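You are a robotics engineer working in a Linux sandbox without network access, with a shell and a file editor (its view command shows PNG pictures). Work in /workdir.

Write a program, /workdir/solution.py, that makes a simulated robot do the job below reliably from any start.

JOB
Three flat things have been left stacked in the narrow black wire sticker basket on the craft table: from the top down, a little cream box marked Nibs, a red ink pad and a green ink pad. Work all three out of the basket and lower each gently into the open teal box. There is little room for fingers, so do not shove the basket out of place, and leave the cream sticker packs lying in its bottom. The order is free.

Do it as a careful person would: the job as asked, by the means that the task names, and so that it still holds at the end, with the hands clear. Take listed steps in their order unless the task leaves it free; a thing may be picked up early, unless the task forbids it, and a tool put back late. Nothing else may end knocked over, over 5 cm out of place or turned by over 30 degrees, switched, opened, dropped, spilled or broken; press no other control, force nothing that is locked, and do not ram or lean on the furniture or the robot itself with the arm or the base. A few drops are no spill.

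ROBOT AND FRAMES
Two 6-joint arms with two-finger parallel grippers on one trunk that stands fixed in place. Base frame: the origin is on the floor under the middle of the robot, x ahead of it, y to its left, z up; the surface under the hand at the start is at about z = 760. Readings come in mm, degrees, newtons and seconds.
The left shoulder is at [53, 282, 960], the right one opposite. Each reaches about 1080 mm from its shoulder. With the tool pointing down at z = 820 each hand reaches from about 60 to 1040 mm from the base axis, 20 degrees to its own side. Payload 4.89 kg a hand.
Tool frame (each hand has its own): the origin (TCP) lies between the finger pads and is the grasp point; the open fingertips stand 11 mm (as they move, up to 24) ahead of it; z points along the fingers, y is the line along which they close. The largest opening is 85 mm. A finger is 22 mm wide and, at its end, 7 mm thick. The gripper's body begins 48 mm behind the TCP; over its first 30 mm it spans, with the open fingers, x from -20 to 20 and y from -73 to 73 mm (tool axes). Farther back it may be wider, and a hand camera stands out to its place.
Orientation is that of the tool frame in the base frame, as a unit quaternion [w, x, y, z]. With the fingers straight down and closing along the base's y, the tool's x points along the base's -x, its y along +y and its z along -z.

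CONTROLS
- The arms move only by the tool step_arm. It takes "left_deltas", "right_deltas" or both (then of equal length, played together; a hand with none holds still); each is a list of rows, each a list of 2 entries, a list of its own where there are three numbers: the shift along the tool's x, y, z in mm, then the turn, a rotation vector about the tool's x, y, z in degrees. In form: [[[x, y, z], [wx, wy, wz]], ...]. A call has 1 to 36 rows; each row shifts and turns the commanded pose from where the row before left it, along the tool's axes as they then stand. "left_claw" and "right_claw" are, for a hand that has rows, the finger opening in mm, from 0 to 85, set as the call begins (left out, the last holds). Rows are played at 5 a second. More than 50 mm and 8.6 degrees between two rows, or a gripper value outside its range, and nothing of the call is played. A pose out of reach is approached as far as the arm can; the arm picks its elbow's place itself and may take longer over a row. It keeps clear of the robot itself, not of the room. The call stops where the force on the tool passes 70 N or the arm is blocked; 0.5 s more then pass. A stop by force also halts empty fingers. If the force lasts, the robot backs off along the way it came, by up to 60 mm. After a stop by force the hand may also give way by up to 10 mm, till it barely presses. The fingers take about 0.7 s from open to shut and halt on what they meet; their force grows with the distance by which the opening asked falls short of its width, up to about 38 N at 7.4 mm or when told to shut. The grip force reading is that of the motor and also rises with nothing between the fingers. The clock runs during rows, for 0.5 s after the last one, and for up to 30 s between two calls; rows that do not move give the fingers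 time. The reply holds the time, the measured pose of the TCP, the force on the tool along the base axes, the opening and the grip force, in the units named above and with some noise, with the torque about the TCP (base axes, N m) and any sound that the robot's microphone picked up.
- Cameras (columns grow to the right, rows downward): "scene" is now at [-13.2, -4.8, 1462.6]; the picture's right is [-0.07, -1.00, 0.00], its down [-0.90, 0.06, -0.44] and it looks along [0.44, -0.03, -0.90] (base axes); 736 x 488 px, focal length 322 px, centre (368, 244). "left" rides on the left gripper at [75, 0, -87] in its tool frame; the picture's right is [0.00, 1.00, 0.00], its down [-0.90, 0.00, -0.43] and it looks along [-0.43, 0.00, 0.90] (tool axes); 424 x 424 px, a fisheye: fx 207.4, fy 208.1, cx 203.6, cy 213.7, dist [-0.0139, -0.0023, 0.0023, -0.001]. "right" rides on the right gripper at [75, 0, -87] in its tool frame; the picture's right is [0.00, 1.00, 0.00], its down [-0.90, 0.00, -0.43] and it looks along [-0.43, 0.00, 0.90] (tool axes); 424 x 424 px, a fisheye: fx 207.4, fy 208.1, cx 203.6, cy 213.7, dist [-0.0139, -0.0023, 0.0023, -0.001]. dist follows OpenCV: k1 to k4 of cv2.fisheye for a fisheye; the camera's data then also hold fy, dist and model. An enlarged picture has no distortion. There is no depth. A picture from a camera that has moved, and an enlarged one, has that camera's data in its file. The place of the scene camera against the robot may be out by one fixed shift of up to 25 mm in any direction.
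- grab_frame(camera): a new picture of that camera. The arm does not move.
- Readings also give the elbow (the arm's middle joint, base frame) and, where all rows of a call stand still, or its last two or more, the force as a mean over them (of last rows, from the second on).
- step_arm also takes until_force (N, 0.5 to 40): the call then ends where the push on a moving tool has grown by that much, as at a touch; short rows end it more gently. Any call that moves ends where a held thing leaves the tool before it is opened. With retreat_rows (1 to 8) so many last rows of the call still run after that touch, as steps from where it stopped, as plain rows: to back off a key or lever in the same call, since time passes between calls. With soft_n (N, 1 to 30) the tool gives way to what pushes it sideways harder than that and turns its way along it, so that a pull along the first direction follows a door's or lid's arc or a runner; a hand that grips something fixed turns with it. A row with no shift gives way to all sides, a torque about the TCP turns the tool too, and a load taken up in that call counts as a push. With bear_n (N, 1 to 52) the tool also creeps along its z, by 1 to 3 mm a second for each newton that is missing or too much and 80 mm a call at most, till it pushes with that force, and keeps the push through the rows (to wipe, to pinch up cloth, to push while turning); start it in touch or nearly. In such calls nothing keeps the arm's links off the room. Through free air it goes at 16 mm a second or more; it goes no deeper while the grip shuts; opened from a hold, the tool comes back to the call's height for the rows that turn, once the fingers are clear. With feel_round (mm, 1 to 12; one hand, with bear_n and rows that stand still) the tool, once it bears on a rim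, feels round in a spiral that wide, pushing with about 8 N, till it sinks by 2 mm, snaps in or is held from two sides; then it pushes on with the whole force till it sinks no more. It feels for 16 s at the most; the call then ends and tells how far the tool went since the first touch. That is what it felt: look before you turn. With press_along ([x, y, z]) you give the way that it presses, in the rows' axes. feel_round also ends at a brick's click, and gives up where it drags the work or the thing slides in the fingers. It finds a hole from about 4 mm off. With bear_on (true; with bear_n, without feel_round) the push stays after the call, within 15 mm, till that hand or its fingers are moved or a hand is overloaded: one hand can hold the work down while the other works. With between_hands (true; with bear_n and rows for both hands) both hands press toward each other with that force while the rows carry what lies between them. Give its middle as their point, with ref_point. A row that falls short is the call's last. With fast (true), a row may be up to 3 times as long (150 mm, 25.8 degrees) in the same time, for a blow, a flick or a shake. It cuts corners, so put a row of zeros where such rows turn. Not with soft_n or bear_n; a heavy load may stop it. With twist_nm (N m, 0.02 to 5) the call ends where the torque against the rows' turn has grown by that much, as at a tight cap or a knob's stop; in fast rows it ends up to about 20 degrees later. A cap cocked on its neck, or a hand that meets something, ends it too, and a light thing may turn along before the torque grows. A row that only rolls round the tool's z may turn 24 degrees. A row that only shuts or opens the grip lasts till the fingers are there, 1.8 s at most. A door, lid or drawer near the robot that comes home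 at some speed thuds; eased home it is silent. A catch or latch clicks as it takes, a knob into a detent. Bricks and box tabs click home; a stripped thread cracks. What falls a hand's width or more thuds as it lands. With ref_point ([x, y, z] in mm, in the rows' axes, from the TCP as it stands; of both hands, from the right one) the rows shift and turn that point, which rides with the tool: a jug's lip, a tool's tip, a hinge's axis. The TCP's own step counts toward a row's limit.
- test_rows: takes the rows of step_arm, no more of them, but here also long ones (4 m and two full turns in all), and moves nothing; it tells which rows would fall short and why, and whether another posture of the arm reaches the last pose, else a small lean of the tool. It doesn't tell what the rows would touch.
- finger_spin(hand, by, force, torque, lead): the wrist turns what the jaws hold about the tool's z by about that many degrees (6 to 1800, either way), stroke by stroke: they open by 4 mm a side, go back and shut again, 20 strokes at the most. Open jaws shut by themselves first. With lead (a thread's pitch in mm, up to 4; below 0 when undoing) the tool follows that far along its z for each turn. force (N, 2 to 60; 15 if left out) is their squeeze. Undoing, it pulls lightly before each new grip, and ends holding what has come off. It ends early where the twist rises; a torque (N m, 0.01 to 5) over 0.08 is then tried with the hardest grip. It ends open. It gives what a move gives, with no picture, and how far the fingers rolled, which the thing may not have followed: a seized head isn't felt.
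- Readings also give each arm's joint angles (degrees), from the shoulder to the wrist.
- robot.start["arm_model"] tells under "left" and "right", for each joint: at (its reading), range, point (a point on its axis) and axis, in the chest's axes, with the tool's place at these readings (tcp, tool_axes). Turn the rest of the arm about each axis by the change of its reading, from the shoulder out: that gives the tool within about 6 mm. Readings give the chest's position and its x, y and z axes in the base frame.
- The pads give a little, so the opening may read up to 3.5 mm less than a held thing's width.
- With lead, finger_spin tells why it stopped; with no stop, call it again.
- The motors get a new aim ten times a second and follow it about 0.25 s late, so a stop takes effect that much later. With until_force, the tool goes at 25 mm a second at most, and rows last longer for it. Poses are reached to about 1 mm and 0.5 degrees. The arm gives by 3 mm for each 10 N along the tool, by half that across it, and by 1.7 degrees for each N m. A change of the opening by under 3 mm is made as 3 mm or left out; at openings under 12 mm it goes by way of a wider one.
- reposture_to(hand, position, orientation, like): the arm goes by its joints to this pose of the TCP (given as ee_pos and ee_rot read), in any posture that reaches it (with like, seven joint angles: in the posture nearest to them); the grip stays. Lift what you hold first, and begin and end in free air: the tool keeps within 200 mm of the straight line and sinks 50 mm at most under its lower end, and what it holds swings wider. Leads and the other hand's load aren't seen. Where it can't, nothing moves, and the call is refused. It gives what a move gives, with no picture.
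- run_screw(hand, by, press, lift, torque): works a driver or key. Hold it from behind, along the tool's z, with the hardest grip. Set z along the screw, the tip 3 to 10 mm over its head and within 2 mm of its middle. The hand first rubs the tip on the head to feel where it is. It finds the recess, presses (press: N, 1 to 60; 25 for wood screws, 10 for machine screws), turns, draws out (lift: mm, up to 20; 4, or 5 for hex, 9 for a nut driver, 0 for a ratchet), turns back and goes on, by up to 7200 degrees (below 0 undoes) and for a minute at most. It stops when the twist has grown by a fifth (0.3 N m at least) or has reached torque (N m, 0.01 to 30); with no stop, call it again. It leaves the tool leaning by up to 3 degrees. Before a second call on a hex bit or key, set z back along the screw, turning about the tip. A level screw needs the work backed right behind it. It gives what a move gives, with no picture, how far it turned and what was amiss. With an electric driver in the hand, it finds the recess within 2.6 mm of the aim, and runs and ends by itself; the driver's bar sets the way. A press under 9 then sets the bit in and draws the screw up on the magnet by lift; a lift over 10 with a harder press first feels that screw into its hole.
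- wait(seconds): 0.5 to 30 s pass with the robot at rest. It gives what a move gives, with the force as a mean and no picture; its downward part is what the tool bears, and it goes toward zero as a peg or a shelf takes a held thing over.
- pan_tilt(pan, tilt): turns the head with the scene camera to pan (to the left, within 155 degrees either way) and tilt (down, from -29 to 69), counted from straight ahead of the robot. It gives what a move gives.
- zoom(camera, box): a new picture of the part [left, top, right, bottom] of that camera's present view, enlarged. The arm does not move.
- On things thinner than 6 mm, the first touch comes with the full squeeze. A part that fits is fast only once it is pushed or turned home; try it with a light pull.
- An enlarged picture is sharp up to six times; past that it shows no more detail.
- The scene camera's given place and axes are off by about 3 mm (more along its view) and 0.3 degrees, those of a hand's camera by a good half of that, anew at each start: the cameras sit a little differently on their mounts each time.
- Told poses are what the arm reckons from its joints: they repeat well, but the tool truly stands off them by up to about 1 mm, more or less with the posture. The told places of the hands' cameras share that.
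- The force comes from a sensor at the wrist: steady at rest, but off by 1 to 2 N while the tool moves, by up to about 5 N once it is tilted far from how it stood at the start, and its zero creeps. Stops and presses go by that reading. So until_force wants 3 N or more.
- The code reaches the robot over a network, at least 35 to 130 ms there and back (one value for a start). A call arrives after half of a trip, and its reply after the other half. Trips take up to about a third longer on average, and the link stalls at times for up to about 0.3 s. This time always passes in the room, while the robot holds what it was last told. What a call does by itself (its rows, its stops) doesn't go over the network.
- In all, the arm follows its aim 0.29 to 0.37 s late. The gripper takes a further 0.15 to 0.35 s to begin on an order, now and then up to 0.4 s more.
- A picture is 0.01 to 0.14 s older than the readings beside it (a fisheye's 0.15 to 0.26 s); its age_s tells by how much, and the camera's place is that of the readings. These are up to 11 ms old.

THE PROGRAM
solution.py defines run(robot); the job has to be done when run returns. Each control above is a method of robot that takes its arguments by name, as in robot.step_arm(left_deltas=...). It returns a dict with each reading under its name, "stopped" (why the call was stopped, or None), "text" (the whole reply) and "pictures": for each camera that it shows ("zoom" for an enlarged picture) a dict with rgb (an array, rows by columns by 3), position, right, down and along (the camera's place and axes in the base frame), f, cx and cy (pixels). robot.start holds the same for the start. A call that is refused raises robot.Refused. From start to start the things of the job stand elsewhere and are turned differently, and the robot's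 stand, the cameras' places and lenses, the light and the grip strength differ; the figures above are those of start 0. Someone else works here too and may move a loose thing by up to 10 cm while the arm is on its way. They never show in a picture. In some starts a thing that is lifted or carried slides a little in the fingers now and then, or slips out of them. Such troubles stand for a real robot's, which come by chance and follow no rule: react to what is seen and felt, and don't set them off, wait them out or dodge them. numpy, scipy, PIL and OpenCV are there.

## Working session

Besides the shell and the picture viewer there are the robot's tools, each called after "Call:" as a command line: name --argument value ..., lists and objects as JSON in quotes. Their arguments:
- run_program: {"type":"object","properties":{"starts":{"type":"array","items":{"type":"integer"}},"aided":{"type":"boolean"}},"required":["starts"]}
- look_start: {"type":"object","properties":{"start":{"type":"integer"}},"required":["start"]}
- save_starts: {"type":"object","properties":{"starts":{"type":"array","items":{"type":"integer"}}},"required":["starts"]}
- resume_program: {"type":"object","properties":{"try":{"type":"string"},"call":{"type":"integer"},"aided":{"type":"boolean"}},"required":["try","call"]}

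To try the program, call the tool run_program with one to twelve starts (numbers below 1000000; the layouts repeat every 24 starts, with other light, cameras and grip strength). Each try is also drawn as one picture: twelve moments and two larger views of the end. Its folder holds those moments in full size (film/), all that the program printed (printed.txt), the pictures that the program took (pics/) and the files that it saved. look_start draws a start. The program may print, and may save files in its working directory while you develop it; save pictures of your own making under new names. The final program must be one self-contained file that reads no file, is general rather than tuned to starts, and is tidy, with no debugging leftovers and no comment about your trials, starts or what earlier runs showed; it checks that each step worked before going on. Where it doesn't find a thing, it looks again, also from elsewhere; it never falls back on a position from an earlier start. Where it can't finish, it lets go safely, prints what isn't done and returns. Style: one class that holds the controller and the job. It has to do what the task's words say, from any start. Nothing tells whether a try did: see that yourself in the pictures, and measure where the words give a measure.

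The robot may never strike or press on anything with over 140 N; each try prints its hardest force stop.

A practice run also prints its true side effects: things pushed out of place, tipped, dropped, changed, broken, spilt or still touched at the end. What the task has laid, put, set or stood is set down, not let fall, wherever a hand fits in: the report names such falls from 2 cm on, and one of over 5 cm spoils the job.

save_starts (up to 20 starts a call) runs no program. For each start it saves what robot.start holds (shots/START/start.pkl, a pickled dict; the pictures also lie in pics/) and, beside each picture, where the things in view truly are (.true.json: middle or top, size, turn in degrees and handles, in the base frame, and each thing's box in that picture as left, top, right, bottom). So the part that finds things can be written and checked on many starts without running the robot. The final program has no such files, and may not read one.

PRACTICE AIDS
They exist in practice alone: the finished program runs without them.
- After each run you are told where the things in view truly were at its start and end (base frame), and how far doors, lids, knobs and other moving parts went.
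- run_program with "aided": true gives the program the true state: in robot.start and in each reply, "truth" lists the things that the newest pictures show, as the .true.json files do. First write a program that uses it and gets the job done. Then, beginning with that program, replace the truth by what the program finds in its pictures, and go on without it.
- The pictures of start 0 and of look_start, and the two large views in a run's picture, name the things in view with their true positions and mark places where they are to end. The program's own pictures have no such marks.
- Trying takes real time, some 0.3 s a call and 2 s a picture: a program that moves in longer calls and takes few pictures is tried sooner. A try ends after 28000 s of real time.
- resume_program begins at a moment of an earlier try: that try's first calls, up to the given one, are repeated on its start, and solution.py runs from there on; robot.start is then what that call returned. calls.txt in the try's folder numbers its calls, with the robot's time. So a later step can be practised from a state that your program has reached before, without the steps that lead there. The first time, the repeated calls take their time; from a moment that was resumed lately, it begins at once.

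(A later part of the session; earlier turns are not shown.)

View /workdir/runs/060_start243/film.png

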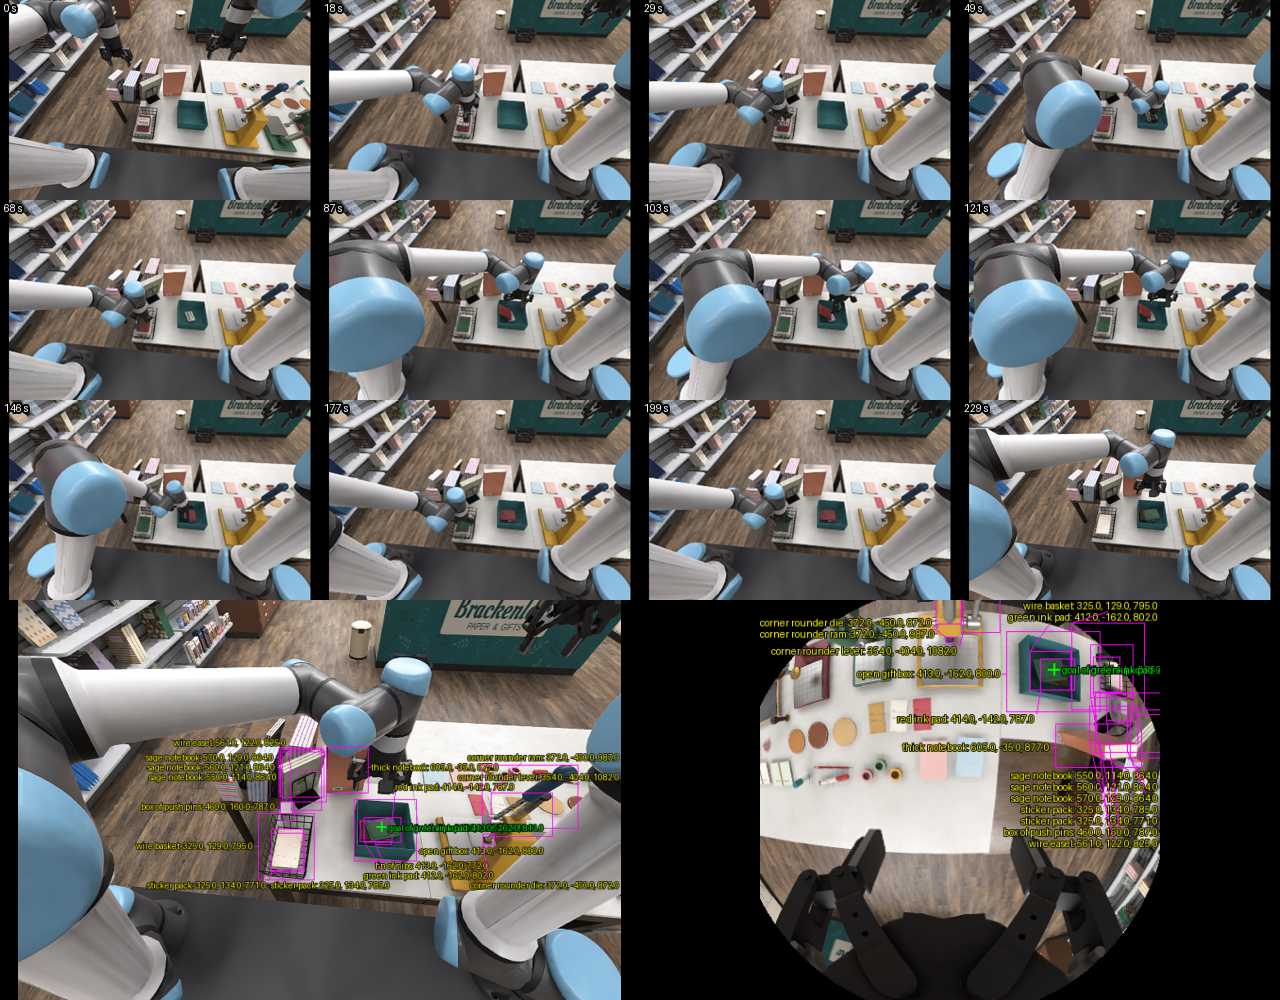

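View /workdir/runs/060_start248/film.png

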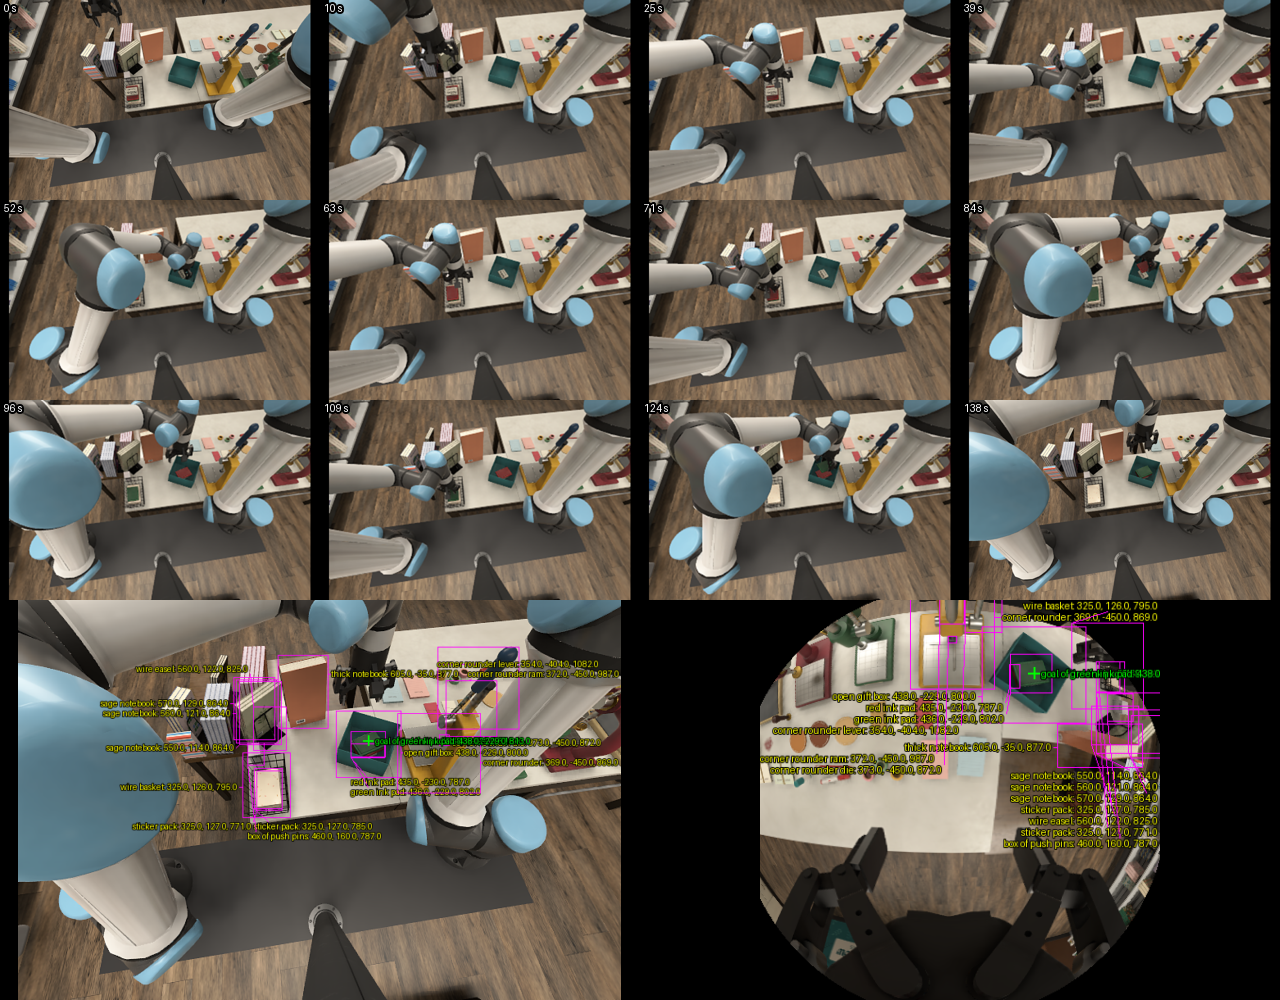

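View /workdir/runs/060_start250/film.png

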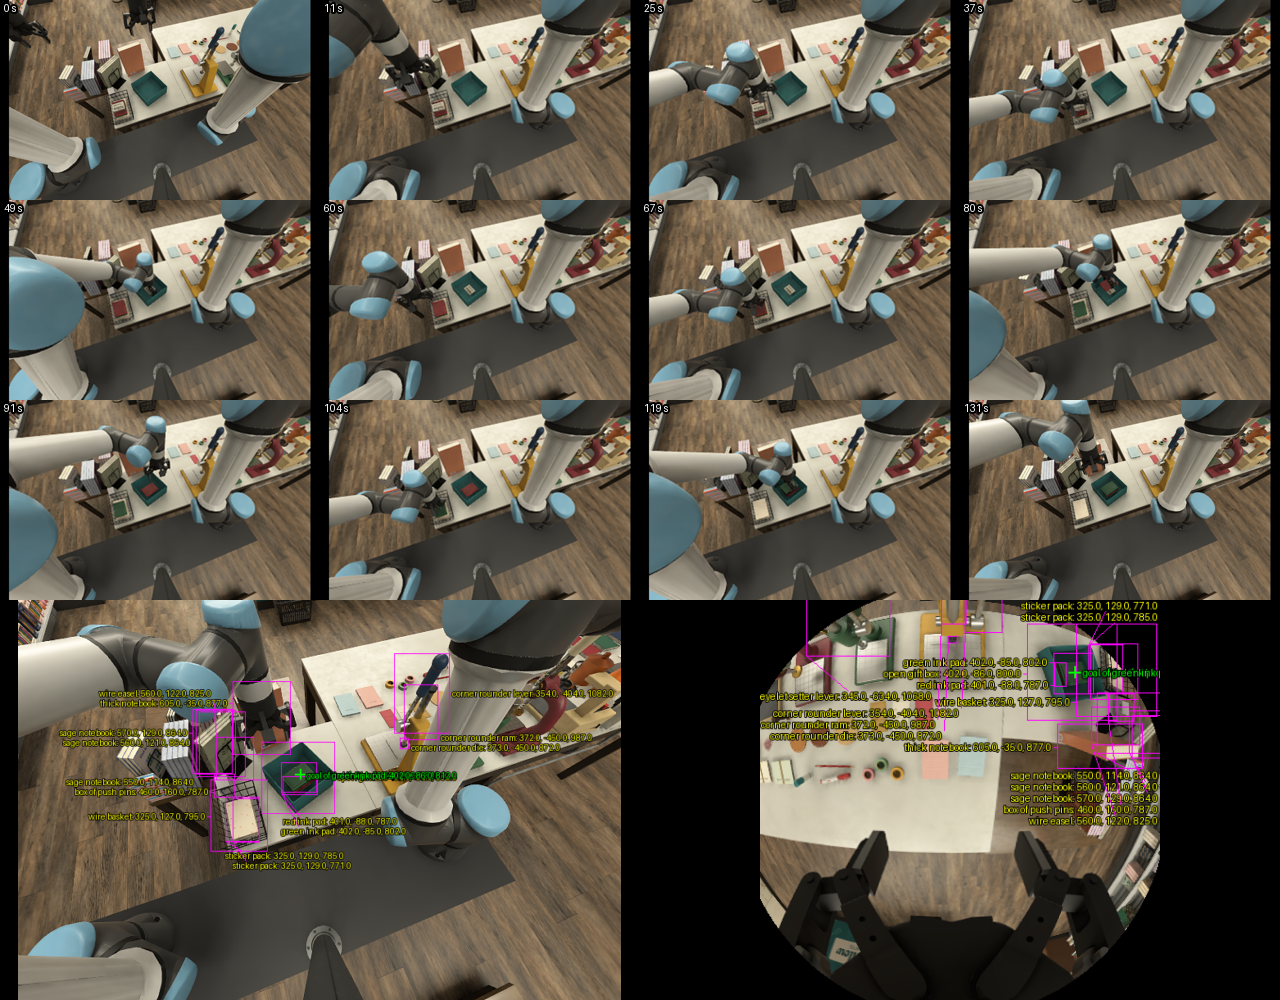

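Call:
run_program --starts '[252,253,254,255,256,257,258,259,260,261,262,263]'

```text
start 252: the program ran to its end; ended at 140 s after 95 calls; force stops 0; side effects: none; picture: runs/061_start252/film.png
truly, at the start (base frame, mm): tin of nibs middle [370.0, 130.0, 830.0], turned 90.0 degrees; open gift box middle [416.0, -89.0, 800.0], turned -87.0 degrees; red ink pad middle [370.0, 130.0, 814.0], turned -180.0 degrees; green ink pad middle [370.0, 130.0, 799.0], turned -180.0 degrees; thick notebook middle [655.0, -35.0, 877.0], turned 100.0 degrees; sage notebook middle [620.0, 129.0, 864.0], turned 128.0 degrees; sage notebook middle [610.0, 121.0, 864.0], turned 128.0 degrees; sage notebook middle [600.0, 114.0, 864.0], turned 128.0 degrees; corner rounder lever middle [404.0, -404.0, 1082.0], turned to -0.0 degrees (shut 0.0, open 82.0); box of push pins middle [510.0, 160.0, 787.0], turned 95.0 degrees; wire easel middle [610.0, 122.0, 825.0], turned 128.0 degrees; corner rounder ram middle [422.0, -450.0, 987.0], slid to -0.0 (shut 0.0, open 70.0); wire basket middle [375.0, 125.0, 795.0], turned 90.0 degrees; sticker pack middle [375.0, 125.0, 785.0], turned 90.0 degrees; sticker pack middle [375.0, 125.0, 771.0], turned 88.0 degrees; corner rounder die middle [423.0, -450.0, 872.0], slid to -0.0 (shut 0.0, open 34.0)
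truly, at the end (base frame, mm): tin of nibs middle [416.0, -88.0, 772.0], turned 11.0 degrees; open gift box middle [416.0, -89.0, 800.0], turned -87.0 degrees; red ink pad middle [417.0, -90.0, 787.0], turned 101.0 degrees; green ink pad middle [416.0, -89.0, 802.0], turned 101.0 degrees; thick notebook middle [655.0, -35.0, 877.0], turned 100.0 degrees; sage notebook middle [600.0, 114.0, 864.0], turned 128.0 degrees; wire basket middle [375.0, 125.0, 795.0], turned 90.0 degrees; sticker pack middle [375.0, 126.0, 785.0], turned 90.0 degrees; sage notebook middle [610.0, 121.0, 864.0], turned 128.0 degrees; sticker pack middle [375.0, 126.0, 771.0], turned 88.0 degrees; sage notebook middle [620.0, 129.0, 864.0], turned 128.0 degrees; corner rounder lever middle [404.0, -404.0, 1082.0], turned to -0.0 degrees (shut 0.0, open 82.0); box of push pins middle [510.0, 160.0, 787.0], turned 95.0 degrees; wire easel middle [610.0, 122.0, 825.0], turned 128.0 degrees; corner rounder ram middle [422.0, -450.0, 987.0], slid to -0.0 (shut 0.0, open 70.0); eyelet setter lever middle [395.0, -634.0, 1068.0], turned to -0.0 degrees (shut 0.0, open 82.0)
truly, parts that move: corner rounder lever turns from 0 (shut) to 82 (open) degrees: -0 at the start, -0 to -0 on the way, -0 at the end; corner rounder ram slides from 0 (shut) to 70 (open) mm: -0 at the start, -0 to -0 on the way, -0 at the end; corner rounder die slides from 0 (shut) to 34 (open) mm: -0 at the start, -0 to -0 on the way, -0 at the end; eyelet setter lever turns from 0 (shut) to 82 (open) degrees: -0 at the start, -0 to -0 on the way, -0 at the end; eyelet setter ram slides from 0 (shut) to 70 (open) mm: -0 at the start, -0 to -0 on the way, -0 at the end
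All three things lie in the teal box.

start 253: the program ran to its end; ended at 214 s after 137 calls; force stops 0; side effects: none; picture: runs/061_start253/film.png
truly, at the start (base frame, mm): tin of nibs middle [720.0, -30.0, 830.0], turned 180.0 degrees; open gift box middle [956.0, 14.0, 800.0], turned -91.0 degrees; red ink pad middle [720.0, -30.0, 814.0], turned -90.0 degrees; green ink pad middle [720.0, -30.0, 799.0], turned -90.0 degrees; sage notebook middle [721.0, 220.0, 864.0], turned -142.0 degrees; sage notebook middle [729.0, 210.0, 864.0], turned -142.0 degrees; sage notebook middle [736.0, 200.0, 864.0], turned -142.0 degrees; box of push pins middle [690.0, 110.0, 787.0], turned -175.0 degrees; wire easel middle [728.0, 210.0, 825.0], turned -142.0 degrees
truly, at the end (base frame, mm): tin of nibs middle [944.0, 25.0, 772.0], turned -178.0 degrees; open gift box middle [951.0, 23.0, 800.0], turned -100.0 degrees; red ink pad middle [968.0, 63.0, 783.0], turned -7.0 degrees; green ink pad middle [955.0, 55.0, 802.0], turned 2.0 degrees; thick notebook middle [885.0, 255.0, 877.0], turned -170.0 degrees; corner rounder lever middle [1254.0, 4.0, 1082.0], turned to -0.0 degrees (shut 0.0, open 82.0); wire basket middle [725.0, -25.0, 795.0], turned 180.0 degrees; sticker pack middle [724.0, -25.0, 785.0], turned -180.0 degrees; sticker pack middle [724.0, -25.0, 771.0], turned 178.0 degrees; sage notebook middle [736.0, 200.0, 864.0], turned -142.0 degrees; sage notebook middle [729.0, 210.0, 864.0], turned -142.0 degrees; corner rounder ram middle [1300.0, 21.0, 987.0], slid to -0.0 (shut 0.0, open 70.0); sage notebook middle [721.0, 220.0, 864.0], turned -142.0 degrees; box of push pins middle [690.0, 110.0, 787.0], turned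 -175.0 degrees; corner rounder die middle [1300.0, 22.0, 872.0], slid to -0.0 (shut 0.0, open 34.0); wire easel middle [728.0, 210.0, 825.0], turned -142.0 degrees
truly, parts that move: corner rounder lever turns from 0 (shut) to 82 (open) degrees: -0 at the start, -0 to -0 on the way, -0 at the end; corner rounder die slides from 0 (shut) to 34 (open) mm: -0 at the start, -0 to -0 on the way, -0 at the end; corner rounder ram slides from 0 (shut) to 70 (open) mm: -0 at the start, -0 to -0 on the way, -0 at the end
red ink pad: it slipped from the fingers; looking again
All three things lie in the teal box.

start 254: the program ran to its end; ended at 130 s after 93 calls; force stops 0; side effects: none; picture: runs/061_start254/film.png
truly, at the start (base frame, mm): tin of nibs middle [320.0, 130.0, 830.0], turned 90.0 degrees; open gift box middle [380.0, -161.0, 800.0], turned 150.0 degrees; red ink pad middle [320.0, 130.0, 814.0], turned -180.0 degrees; green ink pad middle [320.0, 130.0, 799.0], turned -180.0 degrees; thick notebook middle [605.0, -35.0, 877.0], turned 100.0 degrees; sage notebook middle [570.0, 129.0, 864.0], turned 128.0 degrees; sage notebook middle [560.0, 121.0, 864.0], turned 128.0 degrees; sage notebook middle [550.0, 114.0, 864.0], turned 128.0 degrees; corner rounder lever middle [354.0, -404.0, 1082.0], turned to -0.0 degrees (shut 0.0, open 82.0); wire easel middle [561.0, 122.0, 825.0], turned 128.0 degrees; box of push pins middle [460.0, 160.0, 787.0], turned 95.0 degrees; corner rounder ram middle [372.0, -450.0, 987.0], slid to -0.0 (shut 0.0, open 70.0); corner rounder die middle [372.0, -450.0, 872.0], slid to -0.0 (shut 0.0, open 34.0); memo pad middle [700.0, -390.0, 764.0], turned 86.0 degrees; wire basket middle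 [325.0, 125.0, 795.0], turned 90.0 degrees; sticker pack middle [325.0, 125.0, 785.0], turned 90.0 degrees
truly, at the end (base frame, mm): tin of nibs middle [376.0, -163.0, 772.0], turned 11.0 degrees; open gift box middle [380.0, -161.0, 800.0], turned 150.0 degrees; red ink pad middle [380.0, -163.0, 787.0], turned 101.0 degrees; green ink pad middle [379.0, -162.0, 802.0], turned 101.0 degrees; thick notebook middle [605.0, -35.0, 877.0], turned 100.0 degrees; sage notebook middle [550.0, 114.0, 864.0], turned 128.0 degrees; corner rounder lever middle [354.0, -404.0, 1082.0], turned to -0.0 degrees (shut 0.0, open 82.0); sage notebook middle [560.0, 121.0, 864.0], turned 128.0 degrees; wire basket middle [325.0, 126.0, 795.0], turned 90.0 degrees; sticker pack middle [325.0, 127.0, 785.0], turned 90.0 degrees; sage notebook middle [570.0, 129.0, 864.0], turned 128.0 degrees; sticker pack middle [325.0, 128.0, 771.0], turned 88.0 degrees; corner rounder ram middle [372.0, -450.0, 987.0], slid to -0.0 (shut 0.0, open 70.0); box of push pins middle [460.0, 160.0, 787.0], turned 95.0 degrees; wire easel middle [561.0, 122.0, 825.0], turned 128.0 degrees; corner rounder die middle [372.0, -450.0, 872.0], slid to -0.0 (shut 0.0, open 34.0)
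truly, parts that move: corner rounder lever turns from 0 (shut) to 82 (open) degrees: -0 at the start, -0 to -0 on the way, -0 at the end; corner rounder ram slides from 0 (shut) to 70 (open) mm: -0 at the start, -0 to -0 on the way, -0 at the end; corner rounder die slides from 0 (shut) to 34 (open) mm: -0 at the start, -0 to -0 on the way, -0 at the end; eyelet setter lever turns from 0 (shut) to 82 (open) degrees: -0 at the start, -0 to -0 on the way, -0 at the end
All three things lie in the teal box.

start 255: the program ran to its end; ended at 138 s after 93 calls; force stops 0; side effects: none; picture: runs/061_start255/film.png
truly, at the start (base frame, mm): tin of nibs middle [320.0, 130.0, 830.0], turned 90.0 degrees; open gift box middle [409.0, -136.0, 800.0], turned -133.0 degrees; red ink pad middle [320.0, 130.0, 814.0], turned -180.0 degrees; green ink pad middle [320.0, 130.0, 799.0], turned -180.0 degrees; thick notebook middle [605.0, -35.0, 877.0], turned 100.0 degrees; sage notebook middle [570.0, 129.0, 864.0], turned 128.0 degrees; sage notebook middle [560.0, 121.0, 864.0], turned 128.0 degrees; sage notebook middle [550.0, 114.0, 864.0], turned 128.0 degrees; corner rounder lever middle [354.0, -404.0, 1082.0], turned to -0.0 degrees (shut 0.0, open 82.0); corner rounder ram middle [372.0, -450.0, 987.0], slid to -0.0 (shut 0.0, open 70.0); box of push pins middle [460.0, 160.0, 787.0], turned 95.0 degrees; wire easel middle [561.0, 122.0, 825.0], turned 128.0 degrees; corner rounder die middle [372.0, -450.0, 872.0], slid to -0.0 (shut 0.0, open 34.0); wire basket middle [325.0, 125.0, 795.0], turned 90.0 degrees; sticker pack middle [325.0, 125.0, 785.0], turned 90.0 degrees; sticker pack middle [325.0, 125.0, 771.0], turned 88.0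 degrees
truly, at the end (base frame, mm): tin of nibs middle [406.0, -136.0, 772.0], turned 18.0 degrees; open gift box middle [409.0, -136.0, 800.0], turned -133.0 degrees; red ink pad middle [410.0, -137.0, 787.0], turned 108.0 degrees; green ink pad middle [409.0, -136.0, 802.0], turned 108.0 degrees; thick notebook middle [605.0, -35.0, 877.0], turned 100.0 degrees; sage notebook middle [550.0, 114.0, 864.0], turned 128.0 degrees; sage notebook middle [560.0, 121.0, 864.0], turned 128.0 degrees; sage notebook middle [570.0, 129.0, 864.0], turned 128.0 degrees; wire basket middle [325.0, 128.0, 795.0], turned 90.0 degrees; sticker pack middle [326.0, 129.0, 785.0], turned 90.0 degrees; sticker pack middle [326.0, 129.0, 771.0], turned 88.0 degrees; box of push pins middle [460.0, 160.0, 787.0], turned 95.0 degrees; wire easel middle [561.0, 122.0, 825.0], turned 128.0 degrees; corner rounder lever middle [354.0, -404.0, 1082.0], turned to -0.0 degrees (shut 0.0, open 82.0); corner rounder ram middle [372.0, -450.0, 987.0], slid to -0.0 (shut 0.0, open 70.0); eyelet setter lever middle [344.0, -634.0, 1068.0], turned to -0.0 degrees (shut 0.0, open 82.0)
truly, parts that move: corner rounder lever turns from 0 (shut) to 82 (open) degrees: -0 at the start, -0 to -0 on the way, -0 at the end; corner rounder ram slides from 0 (shut) to 70 (open) mm: -0 at the start, -0 to -0 on the way, -0 at the end; corner rounder die slides from 0 (shut) to 34 (open) mm: -0 at the start, -0 to -0 on the way, -0 at the end; eyelet setter lever turns from 0 (shut) to 82 (open) degrees: -0 at the start, -0 to -0 on the way, -0 at the end
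All three things lie in the teal box.

start 256: the program ran to its end; ended at 133 s after 95 calls; force stops 0; side effects: none; picture: runs/061_start256/film.png
truly, at the start (base frame, mm): tin of nibs middle [370.0, 130.0, 830.0], turned 90.0 degrees; open gift box middle [496.0, -219.0, 800.0], turned -19.0 degrees; red ink pad middle [370.0, 130.0, 814.0], turned -180.0 degrees; green ink pad middle [370.0, 130.0, 799.0], turned -180.0 degrees; corner rounder lever middle [404.0, -404.0, 1082.0], turned to -0.0 degrees (shut 0.0, open 82.0); corner rounder ram middle [422.0, -450.0, 987.0], slid to -0.0 (shut 0.0, open 70.0); sage notebook middle [620.0, 129.0, 864.0], turned 128.0 degrees; sage notebook middle [610.0, 121.0, 864.0], turned 128.0 degrees; memo pad middle [750.0, -390.0, 764.0], turned 86.0 degrees; sage notebook middle [600.0, 114.0, 864.0], turned 128.0 degrees; corner rounder die middle [423.0, -450.0, 872.0], slid to -0.0 (shut 0.0, open 34.0); memo pad middle [760.0, -500.0, 764.0], turned 89.0 degrees; wooden gift tag middle [620.0, -530.0, 762.0], turned 90.0 degrees; thick notebook middle [655.0, -35.0, 877.0], turned 100.0 degrees; box of push pins middle [510.0, 160.0, 787.0], turned 95.0 degrees; corner rounder middle [419.0, -450.0, 869.0], turned 90.0 degrees
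truly, at the end (base frame, mm): tin of nibs middle [496.0, -220.0, 772.0], turned 19.0 degrees; open gift box middle [496.0, -219.0, 800.0], turned -19.0 degrees; red ink pad middle [497.0, -217.0, 787.0], turned 110.0 degrees; green ink pad middle [497.0, -216.0, 802.0], turned 109.0 degrees; thick notebook middle [655.0, -35.0, 877.0], turned 100.0 degrees; corner rounder lever middle [404.0, -404.0, 1082.0], turned to -0.0 degrees (shut 0.0, open 82.0); corner rounder ram middle [422.0, -450.0, 987.0], slid to -0.0 (shut 0.0, open 70.0); sage notebook middle [600.0, 114.0, 864.0], turned 128.0 degrees; corner rounder die middle [423.0, -450.0, 872.0], slid to -0.0 (shut 0.0, open 34.0); sage notebook middle [610.0, 121.0, 864.0], turned 128.0 degrees; sage notebook middle [620.0, 129.0, 864.0], turned 128.0 degrees; eyelet setter lever middle [395.0, -634.0, 1068.0], turned to -0.0 degrees (shut 0.0, open 82.0); corner rounder middle [419.0, -450.0, 869.0], turned 90.0 degrees; wire easel middle [610.0, 122.0, 825.0], turned 128.0 degrees; wire basket middle [375.0, 126.0, 795.0], turned 90.0 degrees; sticker pack middle [375.0, 126.0, 785.0], turned 90.0 degrees
truly, parts that move: corner rounder lever turns from 0 (shut) to 82 (open) degrees: -0 at the start, -0 to -0 on the way, -0 at the end; corner rounder ram slides from 0 (shut) to 70 (open) mm: -0 at the start, -0 to -0 on the way, -0 at the end; corner rounder die slides from 0 (shut) to 34 (open) mm: -0 at the start, -0 to -0 on the way, -0 at the end; eyelet setter die slides from 0 (shut) to 34 (open) mm: -0 at the start, -0 to -0 on the way, -0 at the end; eyelet setter lever turns from 0 (shut) to 82 (open) degrees: -0 at the start, -0 to -0 on the way, -0 at the end
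All three things lie in the teal box.

start 257: the program ran to its end; ended at 140 s after 94 calls; force stops 0; side effects: none; picture: runs/061_start257/film.png
truly, at the start (base frame, mm): tin of nibs middle [320.0, 130.0, 830.0], turned 90.0 degrees; open gift box middle [432.0, -190.0, 800.0], turned -118.0 degrees; red ink pad middle [320.0, 130.0, 814.0], turned -180.0 degrees; green ink pad middle [320.0, 130.0, 799.0], turned -180.0 degrees; sage notebook middle [570.0, 129.0, 864.0], turned 128.0 degrees; sage notebook middle [560.0, 121.0, 864.0], turned 128.0 degrees; thick notebook middle [605.0, -35.0, 877.0], turned 100.0 degrees; sage notebook middle [550.0, 114.0, 864.0], turned 128.0 degrees; wire easel middle [561.0, 122.0, 825.0], turned 128.0 degrees; corner rounder lever middle [354.0, -404.0, 1082.0], turned to -0.0 degrees (shut 0.0, open 82.0); box of push pins middle [460.0, 160.0, 787.0], turned 95.0 degrees; corner rounder ram middle [372.0, -450.0, 987.0], slid to -0.0 (shut 0.0, open 70.0); memo pad middle [700.0, -390.0, 764.0], turned 86.0 degrees; corner rounder die middle [372.0, -450.0, 872.0], slid to -0.0 (shut 0.0, open 34.0); wire basket middle [325.0, 125.0, 795.0], turned 90.0 degrees; corner rounder middle [369.0, -450.0, 869.0], turned 90.0 degrees
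truly, at the end (base frame, mm): tin of nibs middle [429.0, -191.0, 772.0], turned 18.0 degrees; open gift box middle [432.0, -190.0, 800.0], turned -118.0 degrees; red ink pad middle [432.0, -189.0, 787.0], turned 109.0 degrees; green ink pad middle [431.0, -187.0, 802.0], turned 108.0 degrees; thick notebook middle [605.0, -35.0, 877.0], turned 100.0 degrees; corner rounder lever middle [354.0, -404.0, 1082.0], turned to -0.0 degrees (shut 0.0, open 82.0); sage notebook middle [550.0, 114.0, 864.0], turned 128.0 degrees; sage notebook middle [560.0, 121.0, 864.0], turned 128.0 degrees; sage notebook middle [570.0, 129.0, 864.0], turned 128.0 degrees; corner rounder ram middle [372.0, -450.0, 987.0], slid to -0.0 (shut 0.0, open 70.0); wire basket middle [325.0, 130.0, 795.0], turned 90.0 degrees; corner rounder die middle [372.0, -450.0, 872.0], slid to -0.0 (shut 0.0, open 34.0); sticker pack middle [326.0, 132.0, 785.0], turned 90.0 degrees; wire easel middle [561.0, 122.0, 825.0], turned 128.0 degrees; box of push pins middle [460.0, 160.0, 787.0], turned 95.0 degrees; sticker pack middle [325.0, 132.0, 771.0], turned 88.0 degrees
truly, parts that move: corner rounder lever turns from 0 (shut) to 82 (open) degrees: -0 at the start, -0 to -0 on the way, -0 at the end; corner rounder ram slides from 0 (shut) to 70 (open) mm: -0 at the start, -0 to -0 on the way, -0 at the end; corner rounder die slides from 0 (shut) to 34 (open) mm: -0 at the start, -0 to -0 on the way, -0 at the end; eyelet setter lever turns from 0 (shut) to 82 (open) degrees: -0 at the start, -0 to -0 on the way, -0 at the end
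All three things lie in the teal box.

start 258: the program ran to its end; ended at 135 s after 97 calls; force stops 0; side effects: none; picture: runs/061_start258/film.png
truly, at the start (base frame, mm): tin of nibs middle [320.0, 130.0, 830.0], turned 90.0 degrees; open gift box middle [418.0, -142.0, 800.0], turned 85.0 degrees; red ink pad middle [320.0, 130.0, 814.0], turned -180.0 degrees; green ink pad middle [320.0, 130.0, 799.0], turned -180.0 degrees; corner rounder lever middle [354.0, -404.0, 1082.0], turned to -0.0 degrees (shut 0.0, open 82.0); corner rounder ram middle [372.0, -450.0, 987.0], slid to -0.0 (shut 0.0, open 70.0); sage notebook middle [570.0, 129.0, 864.0], turned 128.0 degrees; sage notebook middle [560.0, 121.0, 864.0], turned 128.0 degrees; sage notebook middle [550.0, 114.0, 864.0], turned 128.0 degrees; thick notebook middle [605.0, -35.0, 877.0], turned 100.0 degrees; corner rounder die middle [372.0, -450.0, 872.0], slid to -0.0 (shut 0.0, open 34.0); wire easel middle [561.0, 122.0, 825.0], turned 128.0 degrees; box of push pins middle [460.0, 160.0, 787.0], turned 95.0 degrees; corner rounder middle [369.0, -450.0, 869.0], turned 90.0 degrees; floral planner middle [756.0, 317.0, 650.0], turned 174.0 degrees; floral planner middle [753.0, 298.0, 650.0], turned 174.0 degrees
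truly, at the end (base frame, mm): tin of nibs middle [420.0, -140.0, 772.0], turned 20.0 degrees; open gift box middle [418.0, -142.0, 800.0], turned 85.0 degrees; red ink pad middle [419.0, -141.0, 787.0], turned 109.0 degrees; green ink pad middle [417.0, -142.0, 802.0], turned 109.0 degrees; thick notebook middle [605.0, -35.0, 877.0], turned 100.0 degrees; sage notebook middle [550.0, 114.0, 864.0], turned 128.0 degrees; sage notebook middle [560.0, 121.0, 864.0], turned 128.0 degrees; sage notebook middle [570.0, 129.0, 864.0], turned 128.0 degrees; wire basket middle [325.0, 126.0, 795.0], turned 90.0 degrees; sticker pack middle [326.0, 128.0, 785.0], turned 90.0 degrees; sticker pack middle [325.0, 128.0, 771.0], turned 88.0 degrees; box of push pins middle [460.0, 160.0, 787.0], turned 95.0 degrees; wire easel middle [561.0, 122.0, 825.0], turned 128.0 degrees; corner rounder lever middle [354.0, -404.0, 1082.0], turned to -0.0 degrees (shut 0.0, open 82.0); corner rounder ram middle [372.0, -450.0, 987.0], slid to -0.0 (shut 0.0, open 70.0); corner rounder die middle [372.0, -450.0, 872.0], slid to -0.0 (shut 0.0, open 34.0)
truly, parts that move: corner rounder lever turns from 0 (shut) to 82 (open) degrees: -0 at the start, -0 to -0 on the way, -0 at the end; corner rounder ram slides from 0 (shut) to 70 (open) mm: -0 at the start, -0 to -0 on the way, -0 at the end; corner rounder die slides from 0 (shut) to 34 (open) mm: -0 at the start, -0 to -0 on the way, -0 at the end; eyelet setter lever turns from 0 (shut) to 82 (open) degrees: -0 at the start, -0 to -0 on the way, -0 at the end
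All three things lie in the teal box.

start 259: the program ran to its end; ended at 135 s after 95 calls; force stops 0; side effects: none; picture: runs/061_start259/film.png
truly, at the start (base frame, mm): tin of nibs middle [320.0, 130.0, 830.0], turned 90.0 degrees; open gift box middle [384.0, -248.0, 800.0], turned -82.0 degrees; red ink pad middle [320.0, 130.0, 814.0], turned -180.0 degrees; green ink pad middle [320.0, 130.0, 799.0], turned -180.0 degrees; sage notebook middle [570.0, 129.0, 864.0], turned 128.0 degrees; sage notebook middle [560.0, 121.0, 864.0], turned 128.0 degrees; sage notebook middle [550.0, 114.0, 864.0], turned 128.0 degrees; corner rounder lever middle [354.0, -404.0, 1082.0], turned to -0.0 degrees (shut 0.0, open 82.0); corner rounder ram middle [372.0, -450.0, 987.0], slid to -0.0 (shut 0.0, open 70.0); thick notebook middle [605.0, -35.0, 877.0], turned 100.0 degrees; box of push pins middle [460.0, 160.0, 787.0], turned 95.0 degrees; wire easel middle [561.0, 122.0, 825.0], turned 128.0 degrees; memo pad middle [700.0, -390.0, 764.0], turned 86.0 degrees; corner rounder die middle [372.0, -450.0, 872.0], slid to -0.0 (shut 0.0, open 34.0); wire basket middle [325.0, 125.0, 795.0], turned 90.0 degrees; sticker pack middle [325.0, 125.0, 785.0], turned 90.0 degrees
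truly, at the end (base frame, mm): tin of nibs middle [385.0, -252.0, 772.0], turned 9.0 degrees; open gift box middle [384.0, -248.0, 800.0], turned -82.0 degrees; red ink pad middle [383.0, -251.0, 787.0], turned 99.0 degrees; green ink pad middle [383.0, -251.0, 802.0], turned 99.0 degrees; corner rounder lever middle [354.0, -404.0, 1082.0], turned to -0.0 degrees (shut 0.0, open 82.0); corner rounder ram middle [372.0, -450.0, 987.0], slid to -0.0 (shut 0.0, open 70.0); corner rounder die middle [372.0, -450.0, 872.0], slid to -0.0 (shut 0.0, open 34.0); thick notebook middle [605.0, -35.0, 877.0], turned 100.0 degrees; corner rounder middle [369.0, -450.0, 869.0], turned 90.0 degrees; sage notebook middle [550.0, 114.0, 864.0], turned 128.0 degrees; sage notebook middle [560.0, 121.0, 864.0], turned 128.0 degrees; wire basket middle [325.0, 125.0, 795.0], turned 90.0 degrees; sticker pack middle [325.0, 125.0, 785.0], turned 90.0 degrees; sage notebook middle [570.0, 129.0, 864.0], turned 128.0 degrees; sticker pack middle [325.0, 125.0, 771.0], turned 88.0 degrees; eyelet setter lever middle [344.0, -634.0, 1068.0], turned to -0.0 degrees (shut 0.0, open 82.0)
truly, parts that move: corner rounder lever turns from 0 (shut) to 82 (open) degrees: -0 at the start, -0 to -0 on the way, -0 at the end; corner rounder ram slides from 0 (shut) to 70 (open) mm: -0 at the start, -0 to -0 on the way, -0 at the end; corner rounder die slides from 0 (shut) to 34 (open) mm: -0 at the start, -0 to -0 on the way, -0 at the end; eyelet setter lever turns from 0 (shut) to 82 (open) degrees: -0 at the start, -0 to -0 on the way, -0 at the end; eyelet setter ram slides from 0 (shut) to 70 (open) mm: -0 at the start, -0 to -0 on the way, -0 at the end; eyelet setter die slides from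 0 (shut) to 34 (open) mm: -0 at the start, -0 to -0 on the way, -0 at the end
All three things lie in the teal box.

start 260: the program ran to its end; ended at 135 s after 93 calls; force stops 0; side effects: none; picture: runs/061_start260/film.png
truly, at the start (base frame, mm): tin of nibs middle [417.0, 106.0, 830.0], turned 135.0 degrees; open gift box middle [709.0, -93.0, 800.0], turned -158.0 degrees; red ink pad middle [417.0, 106.0, 814.0], turned -135.0 degrees; green ink pad middle [417.0, 106.0, 799.0], turned -135.0 degrees; sage notebook middle [595.0, 282.0, 864.0], turned 173.0 degrees; sage notebook middle [593.0, 270.0, 864.0], turned 173.0 degrees; sage notebook middle [592.0, 257.0, 864.0], turned 173.0 degrees; corner rounder lever middle [819.0, -247.0, 1082.0], turned to -0.0 degrees (shut 0.0, open 82.0); thick notebook middle [735.0, 191.0, 877.0], turned 145.0 degrees; wire easel middle [593.0, 270.0, 825.0], turned 173.0 degrees; box of push pins middle [495.0, 226.0, 787.0], turned 140.0 degrees; corner rounder ram middle [864.0, -267.0, 987.0], slid to -0.0 (shut 0.0, open 70.0); corner rounder die middle [865.0, -267.0, 872.0], slid to -0.0 (shut 0.0, open 34.0)
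truly, at the end (base frame, mm): tin of nibs middle [710.0, -94.0, 772.0], turned 55.0 degrees; open gift box middle [709.0, -94.0, 800.0], turned -158.0 degrees; red ink pad middle [708.0, -95.0, 787.0], turned 145.0 degrees; green ink pad middle [709.0, -93.0, 802.0], turned 145.0 degrees; corner rounder lever middle [819.0, -247.0, 1082.0], turned to -0.0 degrees (shut 0.0, open 82.0); thick notebook middle [735.0, 191.0, 877.0], turned 145.0 degrees; corner rounder ram middle [864.0, -267.0, 987.0], slid to -0.0 (shut 0.0, open 70.0); corner rounder die middle [865.0, -267.0, 872.0], slid to -0.0 (shut 0.0, open 34.0); sage notebook middle [592.0, 257.0, 864.0], turned 173.0 degrees; corner rounder middle [862.0, -269.0, 869.0], turned 135.0 degrees; sage notebook middle [593.0, 270.0, 864.0], turned 173.0 degrees; wire basket middle [422.0, 109.0, 795.0], turned 135.0 degrees; sticker pack middle [421.0, 110.0, 785.0], turned 135.0 degrees; sage notebook middle [595.0, 282.0, 864.0], turned 173.0 degrees; eyelet setter lever middle [975.0, -417.0, 1068.0], turned to -0.0 degrees (shut 0.0, open 82.0); sticker pack middle [421.0, 110.0, 771.0], turned 133.0 degrees
truly, parts that move: corner rounder lever turns from 0 (shut) to 82 (open) degrees: -0 at the start, -0 to -0 on the way, -0 at the end; corner rounder ram slides from 0 (shut) to 70 (open) mm: -0 at the start, -0 to -0 on the way, -0 at the end; corner rounder die slides from 0 (shut) to 34 (open) mm: -0 at the start, -0 to -0 on the way, -0 at the end; eyelet setter lever turns from 0 (shut) to 82 (open) degrees: -0 at the start, -0 to -0 on the way, -0 at the end; eyelet setter die slides from 0 (shut) to 34 (open) mm: -0 at the start, -0 to -0 on the way, -0 at the end; eyelet setter ram slides from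 0 (shut) to 70 (open) mm: -0 at the start, -0 to -0 on the way, -0 at the end
All three things lie in the teal box.

start 261: the program ran to its end; ended at 170 s after 113 calls; force stops 0; side effects: none; picture: runs/061_start261/film.png
truly, at the start (base frame, mm): tin of nibs middle [417.0, 106.0, 830.0], turned 135.0 degrees; open gift box middle [678.0, -74.0, 800.0], turned 6.0 degrees; red ink pad middle [417.0, 106.0, 814.0], turned -135.0 degrees; green ink pad middle [417.0, 106.0, 799.0], turned -135.0 degrees; corner rounder lever middle [819.0, -247.0, 1082.0], turned to -0.0 degrees (shut 0.0, open 82.0); corner rounder ram middle [864.0, -267.0, 987.0], slid to -0.0 (shut 0.0, open 70.0); sage notebook middle [592.0, 257.0, 864.0], turned 173.0 degrees; sage notebook middle [593.0, 270.0, 864.0], turned 173.0 degrees; sage notebook middle [595.0, 282.0, 864.0], turned 173.0 degrees; corner rounder die middle [865.0, -267.0, 872.0], slid to -0.0 (shut 0.0, open 34.0); thick notebook middle [735.0, 191.0, 877.0], turned 145.0 degrees; box of push pins middle [495.0, 226.0, 787.0], turned 140.0 degrees; wire easel middle [593.0, 270.0, 825.0], turned 173.0 degrees; corner rounder middle [862.0, -269.0, 869.0], turned 135.0 degrees; wire basket middle [424.0, 106.0, 795.0], turned 135.0 degrees; sticker pack middle [424.0, 106.0, 785.0], turned 135.0 degrees
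truly, at the end (base frame, mm): tin of nibs middle [677.0, -77.0, 772.0], turned 54.0 degrees; open gift box middle [678.0, -74.0, 800.0], turned 6.0 degrees; red ink pad middle [678.0, -76.0, 787.0], turned 144.0 degrees; green ink pad middle [677.0, -75.0, 802.0], turned 144.0 degrees; thick notebook middle [735.0, 191.0, 877.0], turned 145.0 degrees; corner rounder lever middle [819.0, -247.0, 1082.0], turned to -0.0 degrees (shut 0.0, open 82.0); sage notebook middle [592.0, 257.0, 864.0], turned 173.0 degrees; corner rounder ram middle [864.0, -267.0, 987.0], slid to -0.0 (shut 0.0, open 70.0); wire basket middle [424.0, 106.0, 795.0], turned 135.0 degrees; sticker pack middle [424.0, 107.0, 785.0], turned 135.0 degrees; sage notebook middle [593.0, 270.0, 864.0], turned 173.0 degrees; sticker pack middle [424.0, 107.0, 771.0], turned 132.0 degrees; sage notebook middle [595.0, 282.0, 864.0], turned 173.0 degrees; corner rounder die middle [865.0, -267.0, 872.0], slid to -0.0 (shut 0.0, open 34.0); box of push pins middle [495.0, 226.0, 787.0], turned 140.0 degrees; eyelet setter lever middle [975.0, -417.0, 1068.0], turned to -0.0 degrees (shut 0.0, open 82.0)
truly, parts that move: corner rounder lever turns from 0 (shut) to 82 (open) degrees: -0 at the start, -0 to -0 on the way, -0 at the end; corner rounder ram slides from 0 (shut) to 70 (open) mm: -0 at the start, -0 to -0 on the way, -0 at the end; corner rounder die slides from 0 (shut) to 34 (open) mm: -0 at the start, -0 to -0 on the way, -0 at the end; eyelet setter lever turns from 0 (shut) to 82 (open) degrees: -0 at the start, -0 to -0 on the way, -0 at the end
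red ink pad: it slipped from the fingers; looking again
All three things lie in the teal box.

start 262: the program ran to its end; ended at 207 s after 138 calls; force stops 0; side effects: none; picture: runs/061_start262/film.png
truly, at the start (base frame, mm): tin of nibs middle [320.0, 130.0, 830.0], turned 90.0 degrees; open gift box middle [372.0, -84.0, 800.0], turned 11.0 degrees; red ink pad middle [320.0, 130.0, 814.0], turned -180.0 degrees; green ink pad middle [320.0, 130.0, 799.0], turned -180.0 degrees; thick notebook middle [605.0, -35.0, 877.0], turned 100.0 degrees; corner rounder lever middle [354.0, -404.0, 1082.0], turned to -0.0 degrees (shut 0.0, open 82.0); corner rounder ram middle [372.0, -450.0, 987.0], slid to -0.0 (shut 0.0, open 70.0); sage notebook middle [550.0, 114.0, 864.0], turned 128.0 degrees; sage notebook middle [570.0, 129.0, 864.0], turned 128.0 degrees; sage notebook middle [560.0, 121.0, 864.0], turned 128.0 degrees; memo pad middle [700.0, -390.0, 764.0], turned 86.0 degrees; corner rounder die middle [372.0, -450.0, 872.0], slid to -0.0 (shut 0.0, open 34.0); wire easel middle [561.0, 122.0, 825.0], turned 128.0 degrees; box of push pins middle [460.0, 160.0, 787.0], turned 95.0 degrees; corner rounder middle [369.0, -450.0, 869.0], turned 90.0 degrees
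truly, at the end (base frame, mm): tin of nibs middle [372.0, -86.0, 772.0], turned 13.0 degrees; open gift box middle [372.0, -84.0, 800.0], turned 11.0 degrees; red ink pad middle [371.0, -84.0, 787.0], turned 103.0 degrees; green ink pad middle [371.0, -86.0, 802.0], turned 103.0 degrees; thick notebook middle [605.0, -35.0, 877.0], turned 100.0 degrees; sage notebook middle [550.0, 114.0, 864.0], turned 128.0 degrees; wire basket middle [325.0, 125.0, 795.0], turned 90.0 degrees; sticker pack middle [326.0, 126.0, 785.0], turned 90.0 degrees; sage notebook middle [560.0, 121.0, 864.0], turned 128.0 degrees; sticker pack middle [326.0, 126.0, 771.0], turned 88.0 degrees; sage notebook middle [570.0, 129.0, 864.0], turned 128.0 degrees; box of push pins middle [460.0, 160.0, 787.0], turned 95.0 degrees; wire easel middle [561.0, 122.0, 825.0], turned 128.0 degrees; corner rounder lever middle [354.0, -404.0, 1082.0], turned to -0.0 degrees (shut 0.0, open 82.0); corner rounder ram middle [372.0, -450.0, 987.0], slid to -0.0 (shut 0.0, open 70.0); eyelet setter lever middle [344.0, -634.0, 1068.0], turned to -0.0 degrees (shut 0.0, open 82.0)
truly, parts that move: corner rounder lever turns from 0 (shut) to 82 (open) degrees: -0 at the start, -0 to -0 on the way, -0 at the end; corner rounder ram slides from 0 (shut) to 70 (open) mm: -0 at the start, -0 to -0 on the way, -0 at the end; corner rounder die slides from 0 (shut) to 34 (open) mm: -0 at the start, -0 to -0 on the way, -0 at the end; eyelet setter lever turns from 0 (shut) to 82 (open) degrees: -0 at the start, -0 to -0 on the way, -0 at the end
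red ink pad: it slipped from the fingers; looking again
green ink pad: it slipped from the fingers; looking again
All three things lie in the teal box.

start 263: the program ran to its end; ended at 138 s after 93 calls; force stops 0; side effects: none; picture: runs/061_start263/film.png
truly, at the start (base frame, mm): tin of nibs middle [320.0, 130.0, 830.0], turned 90.0 degrees; open gift box middle [445.0, -120.0, 800.0], turned -62.0 degrees; red ink pad middle [320.0, 130.0, 814.0], turned -180.0 degrees; green ink pad middle [320.0, 130.0, 799.0], turned -180.0 degrees; sage notebook middle [570.0, 129.0, 864.0], turned 128.0 degrees; sage notebook middle [560.0, 121.0, 864.0], turned 128.0 degrees; sage notebook middle [550.0, 114.0, 864.0], turned 128.0 degrees; thick notebook middle [605.0, -35.0, 877.0], turned 100.0 degrees; corner rounder lever middle [354.0, -404.0, 1082.0], turned to -0.0 degrees (shut 0.0, open 82.0); box of push pins middle [460.0, 160.0, 787.0], turned 95.0 degrees; wire easel middle [561.0, 122.0, 825.0], turned 128.0 degrees; corner rounder ram middle [372.0, -450.0, 987.0], slid to -0.0 (shut 0.0, open 70.0); wire basket middle [325.0, 125.0, 795.0], turned 90.0 degrees; sticker pack middle [325.0, 125.0, 785.0], turned 90.0 degrees; sticker pack middle [325.0, 125.0, 771.0], turned 88.0 degrees; corner rounder die middle [372.0, -450.0, 872.0], slid to -0.0 (shut 0.0, open 34.0)
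truly, at the end (base frame, mm): tin of nibs middle [447.0, -121.0, 772.0], turned 27.0 degrees; open gift box middle [445.0, -120.0, 800.0], turned -62.0 degrees; red ink pad middle [445.0, -121.0, 787.0], turned 116.0 degrees; green ink pad middle [443.0, -120.0, 802.0], turned 116.0 degrees; thick notebook middle [605.0, -35.0, 877.0], turned 100.0 degrees; sage notebook middle [550.0, 114.0, 864.0], turned 128.0 degrees; sage notebook middle [560.0, 121.0, 864.0], turned 128.0 degrees; sage notebook middle [570.0, 129.0, 864.0], turned 128.0 degrees; box of push pins middle [460.0, 160.0, 787.0], turned 95.0 degrees; wire basket middle [325.0, 125.0, 795.0], turned 90.0 degrees; sticker pack middle [325.0, 127.0, 785.0], turned 90.0 degrees; wire easel middle [561.0, 122.0, 825.0], turned 128.0 degrees; sticker pack middle [325.0, 127.0, 771.0], turned 88.0 degrees; corner rounder lever middle [354.0, -404.0, 1082.0], turned to -0.0 degrees (shut 0.0, open 82.0); corner rounder ram middle [372.0, -450.0, 987.0], slid to -0.0 (shut 0.0, open 70.0); eyelet setter lever middle [344.0, -634.0, 1068.0], turned to -0.0 degrees (shut 0.0, open 82.0)
truly, parts that move: corner rounder lever turns from 0 (shut) to 82 (open) degrees: -0 at the start, -0 to -0 on the way, -0 at the end; corner rounder ram slides from 0 (shut) to 70 (open) mm: -0 at the start, -0 to -0 on the way, -0 at the end; corner rounder die slides from 0 (shut) to 34 (open) mm: -0 at the start, -0 to -0 on the way, -0 at the end; eyelet setter lever turns from 0 (shut) to 82 (open) degrees: -0 at the start, -0 to -0 on the way, -0 at the end
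All three things lie in the teal box.
```

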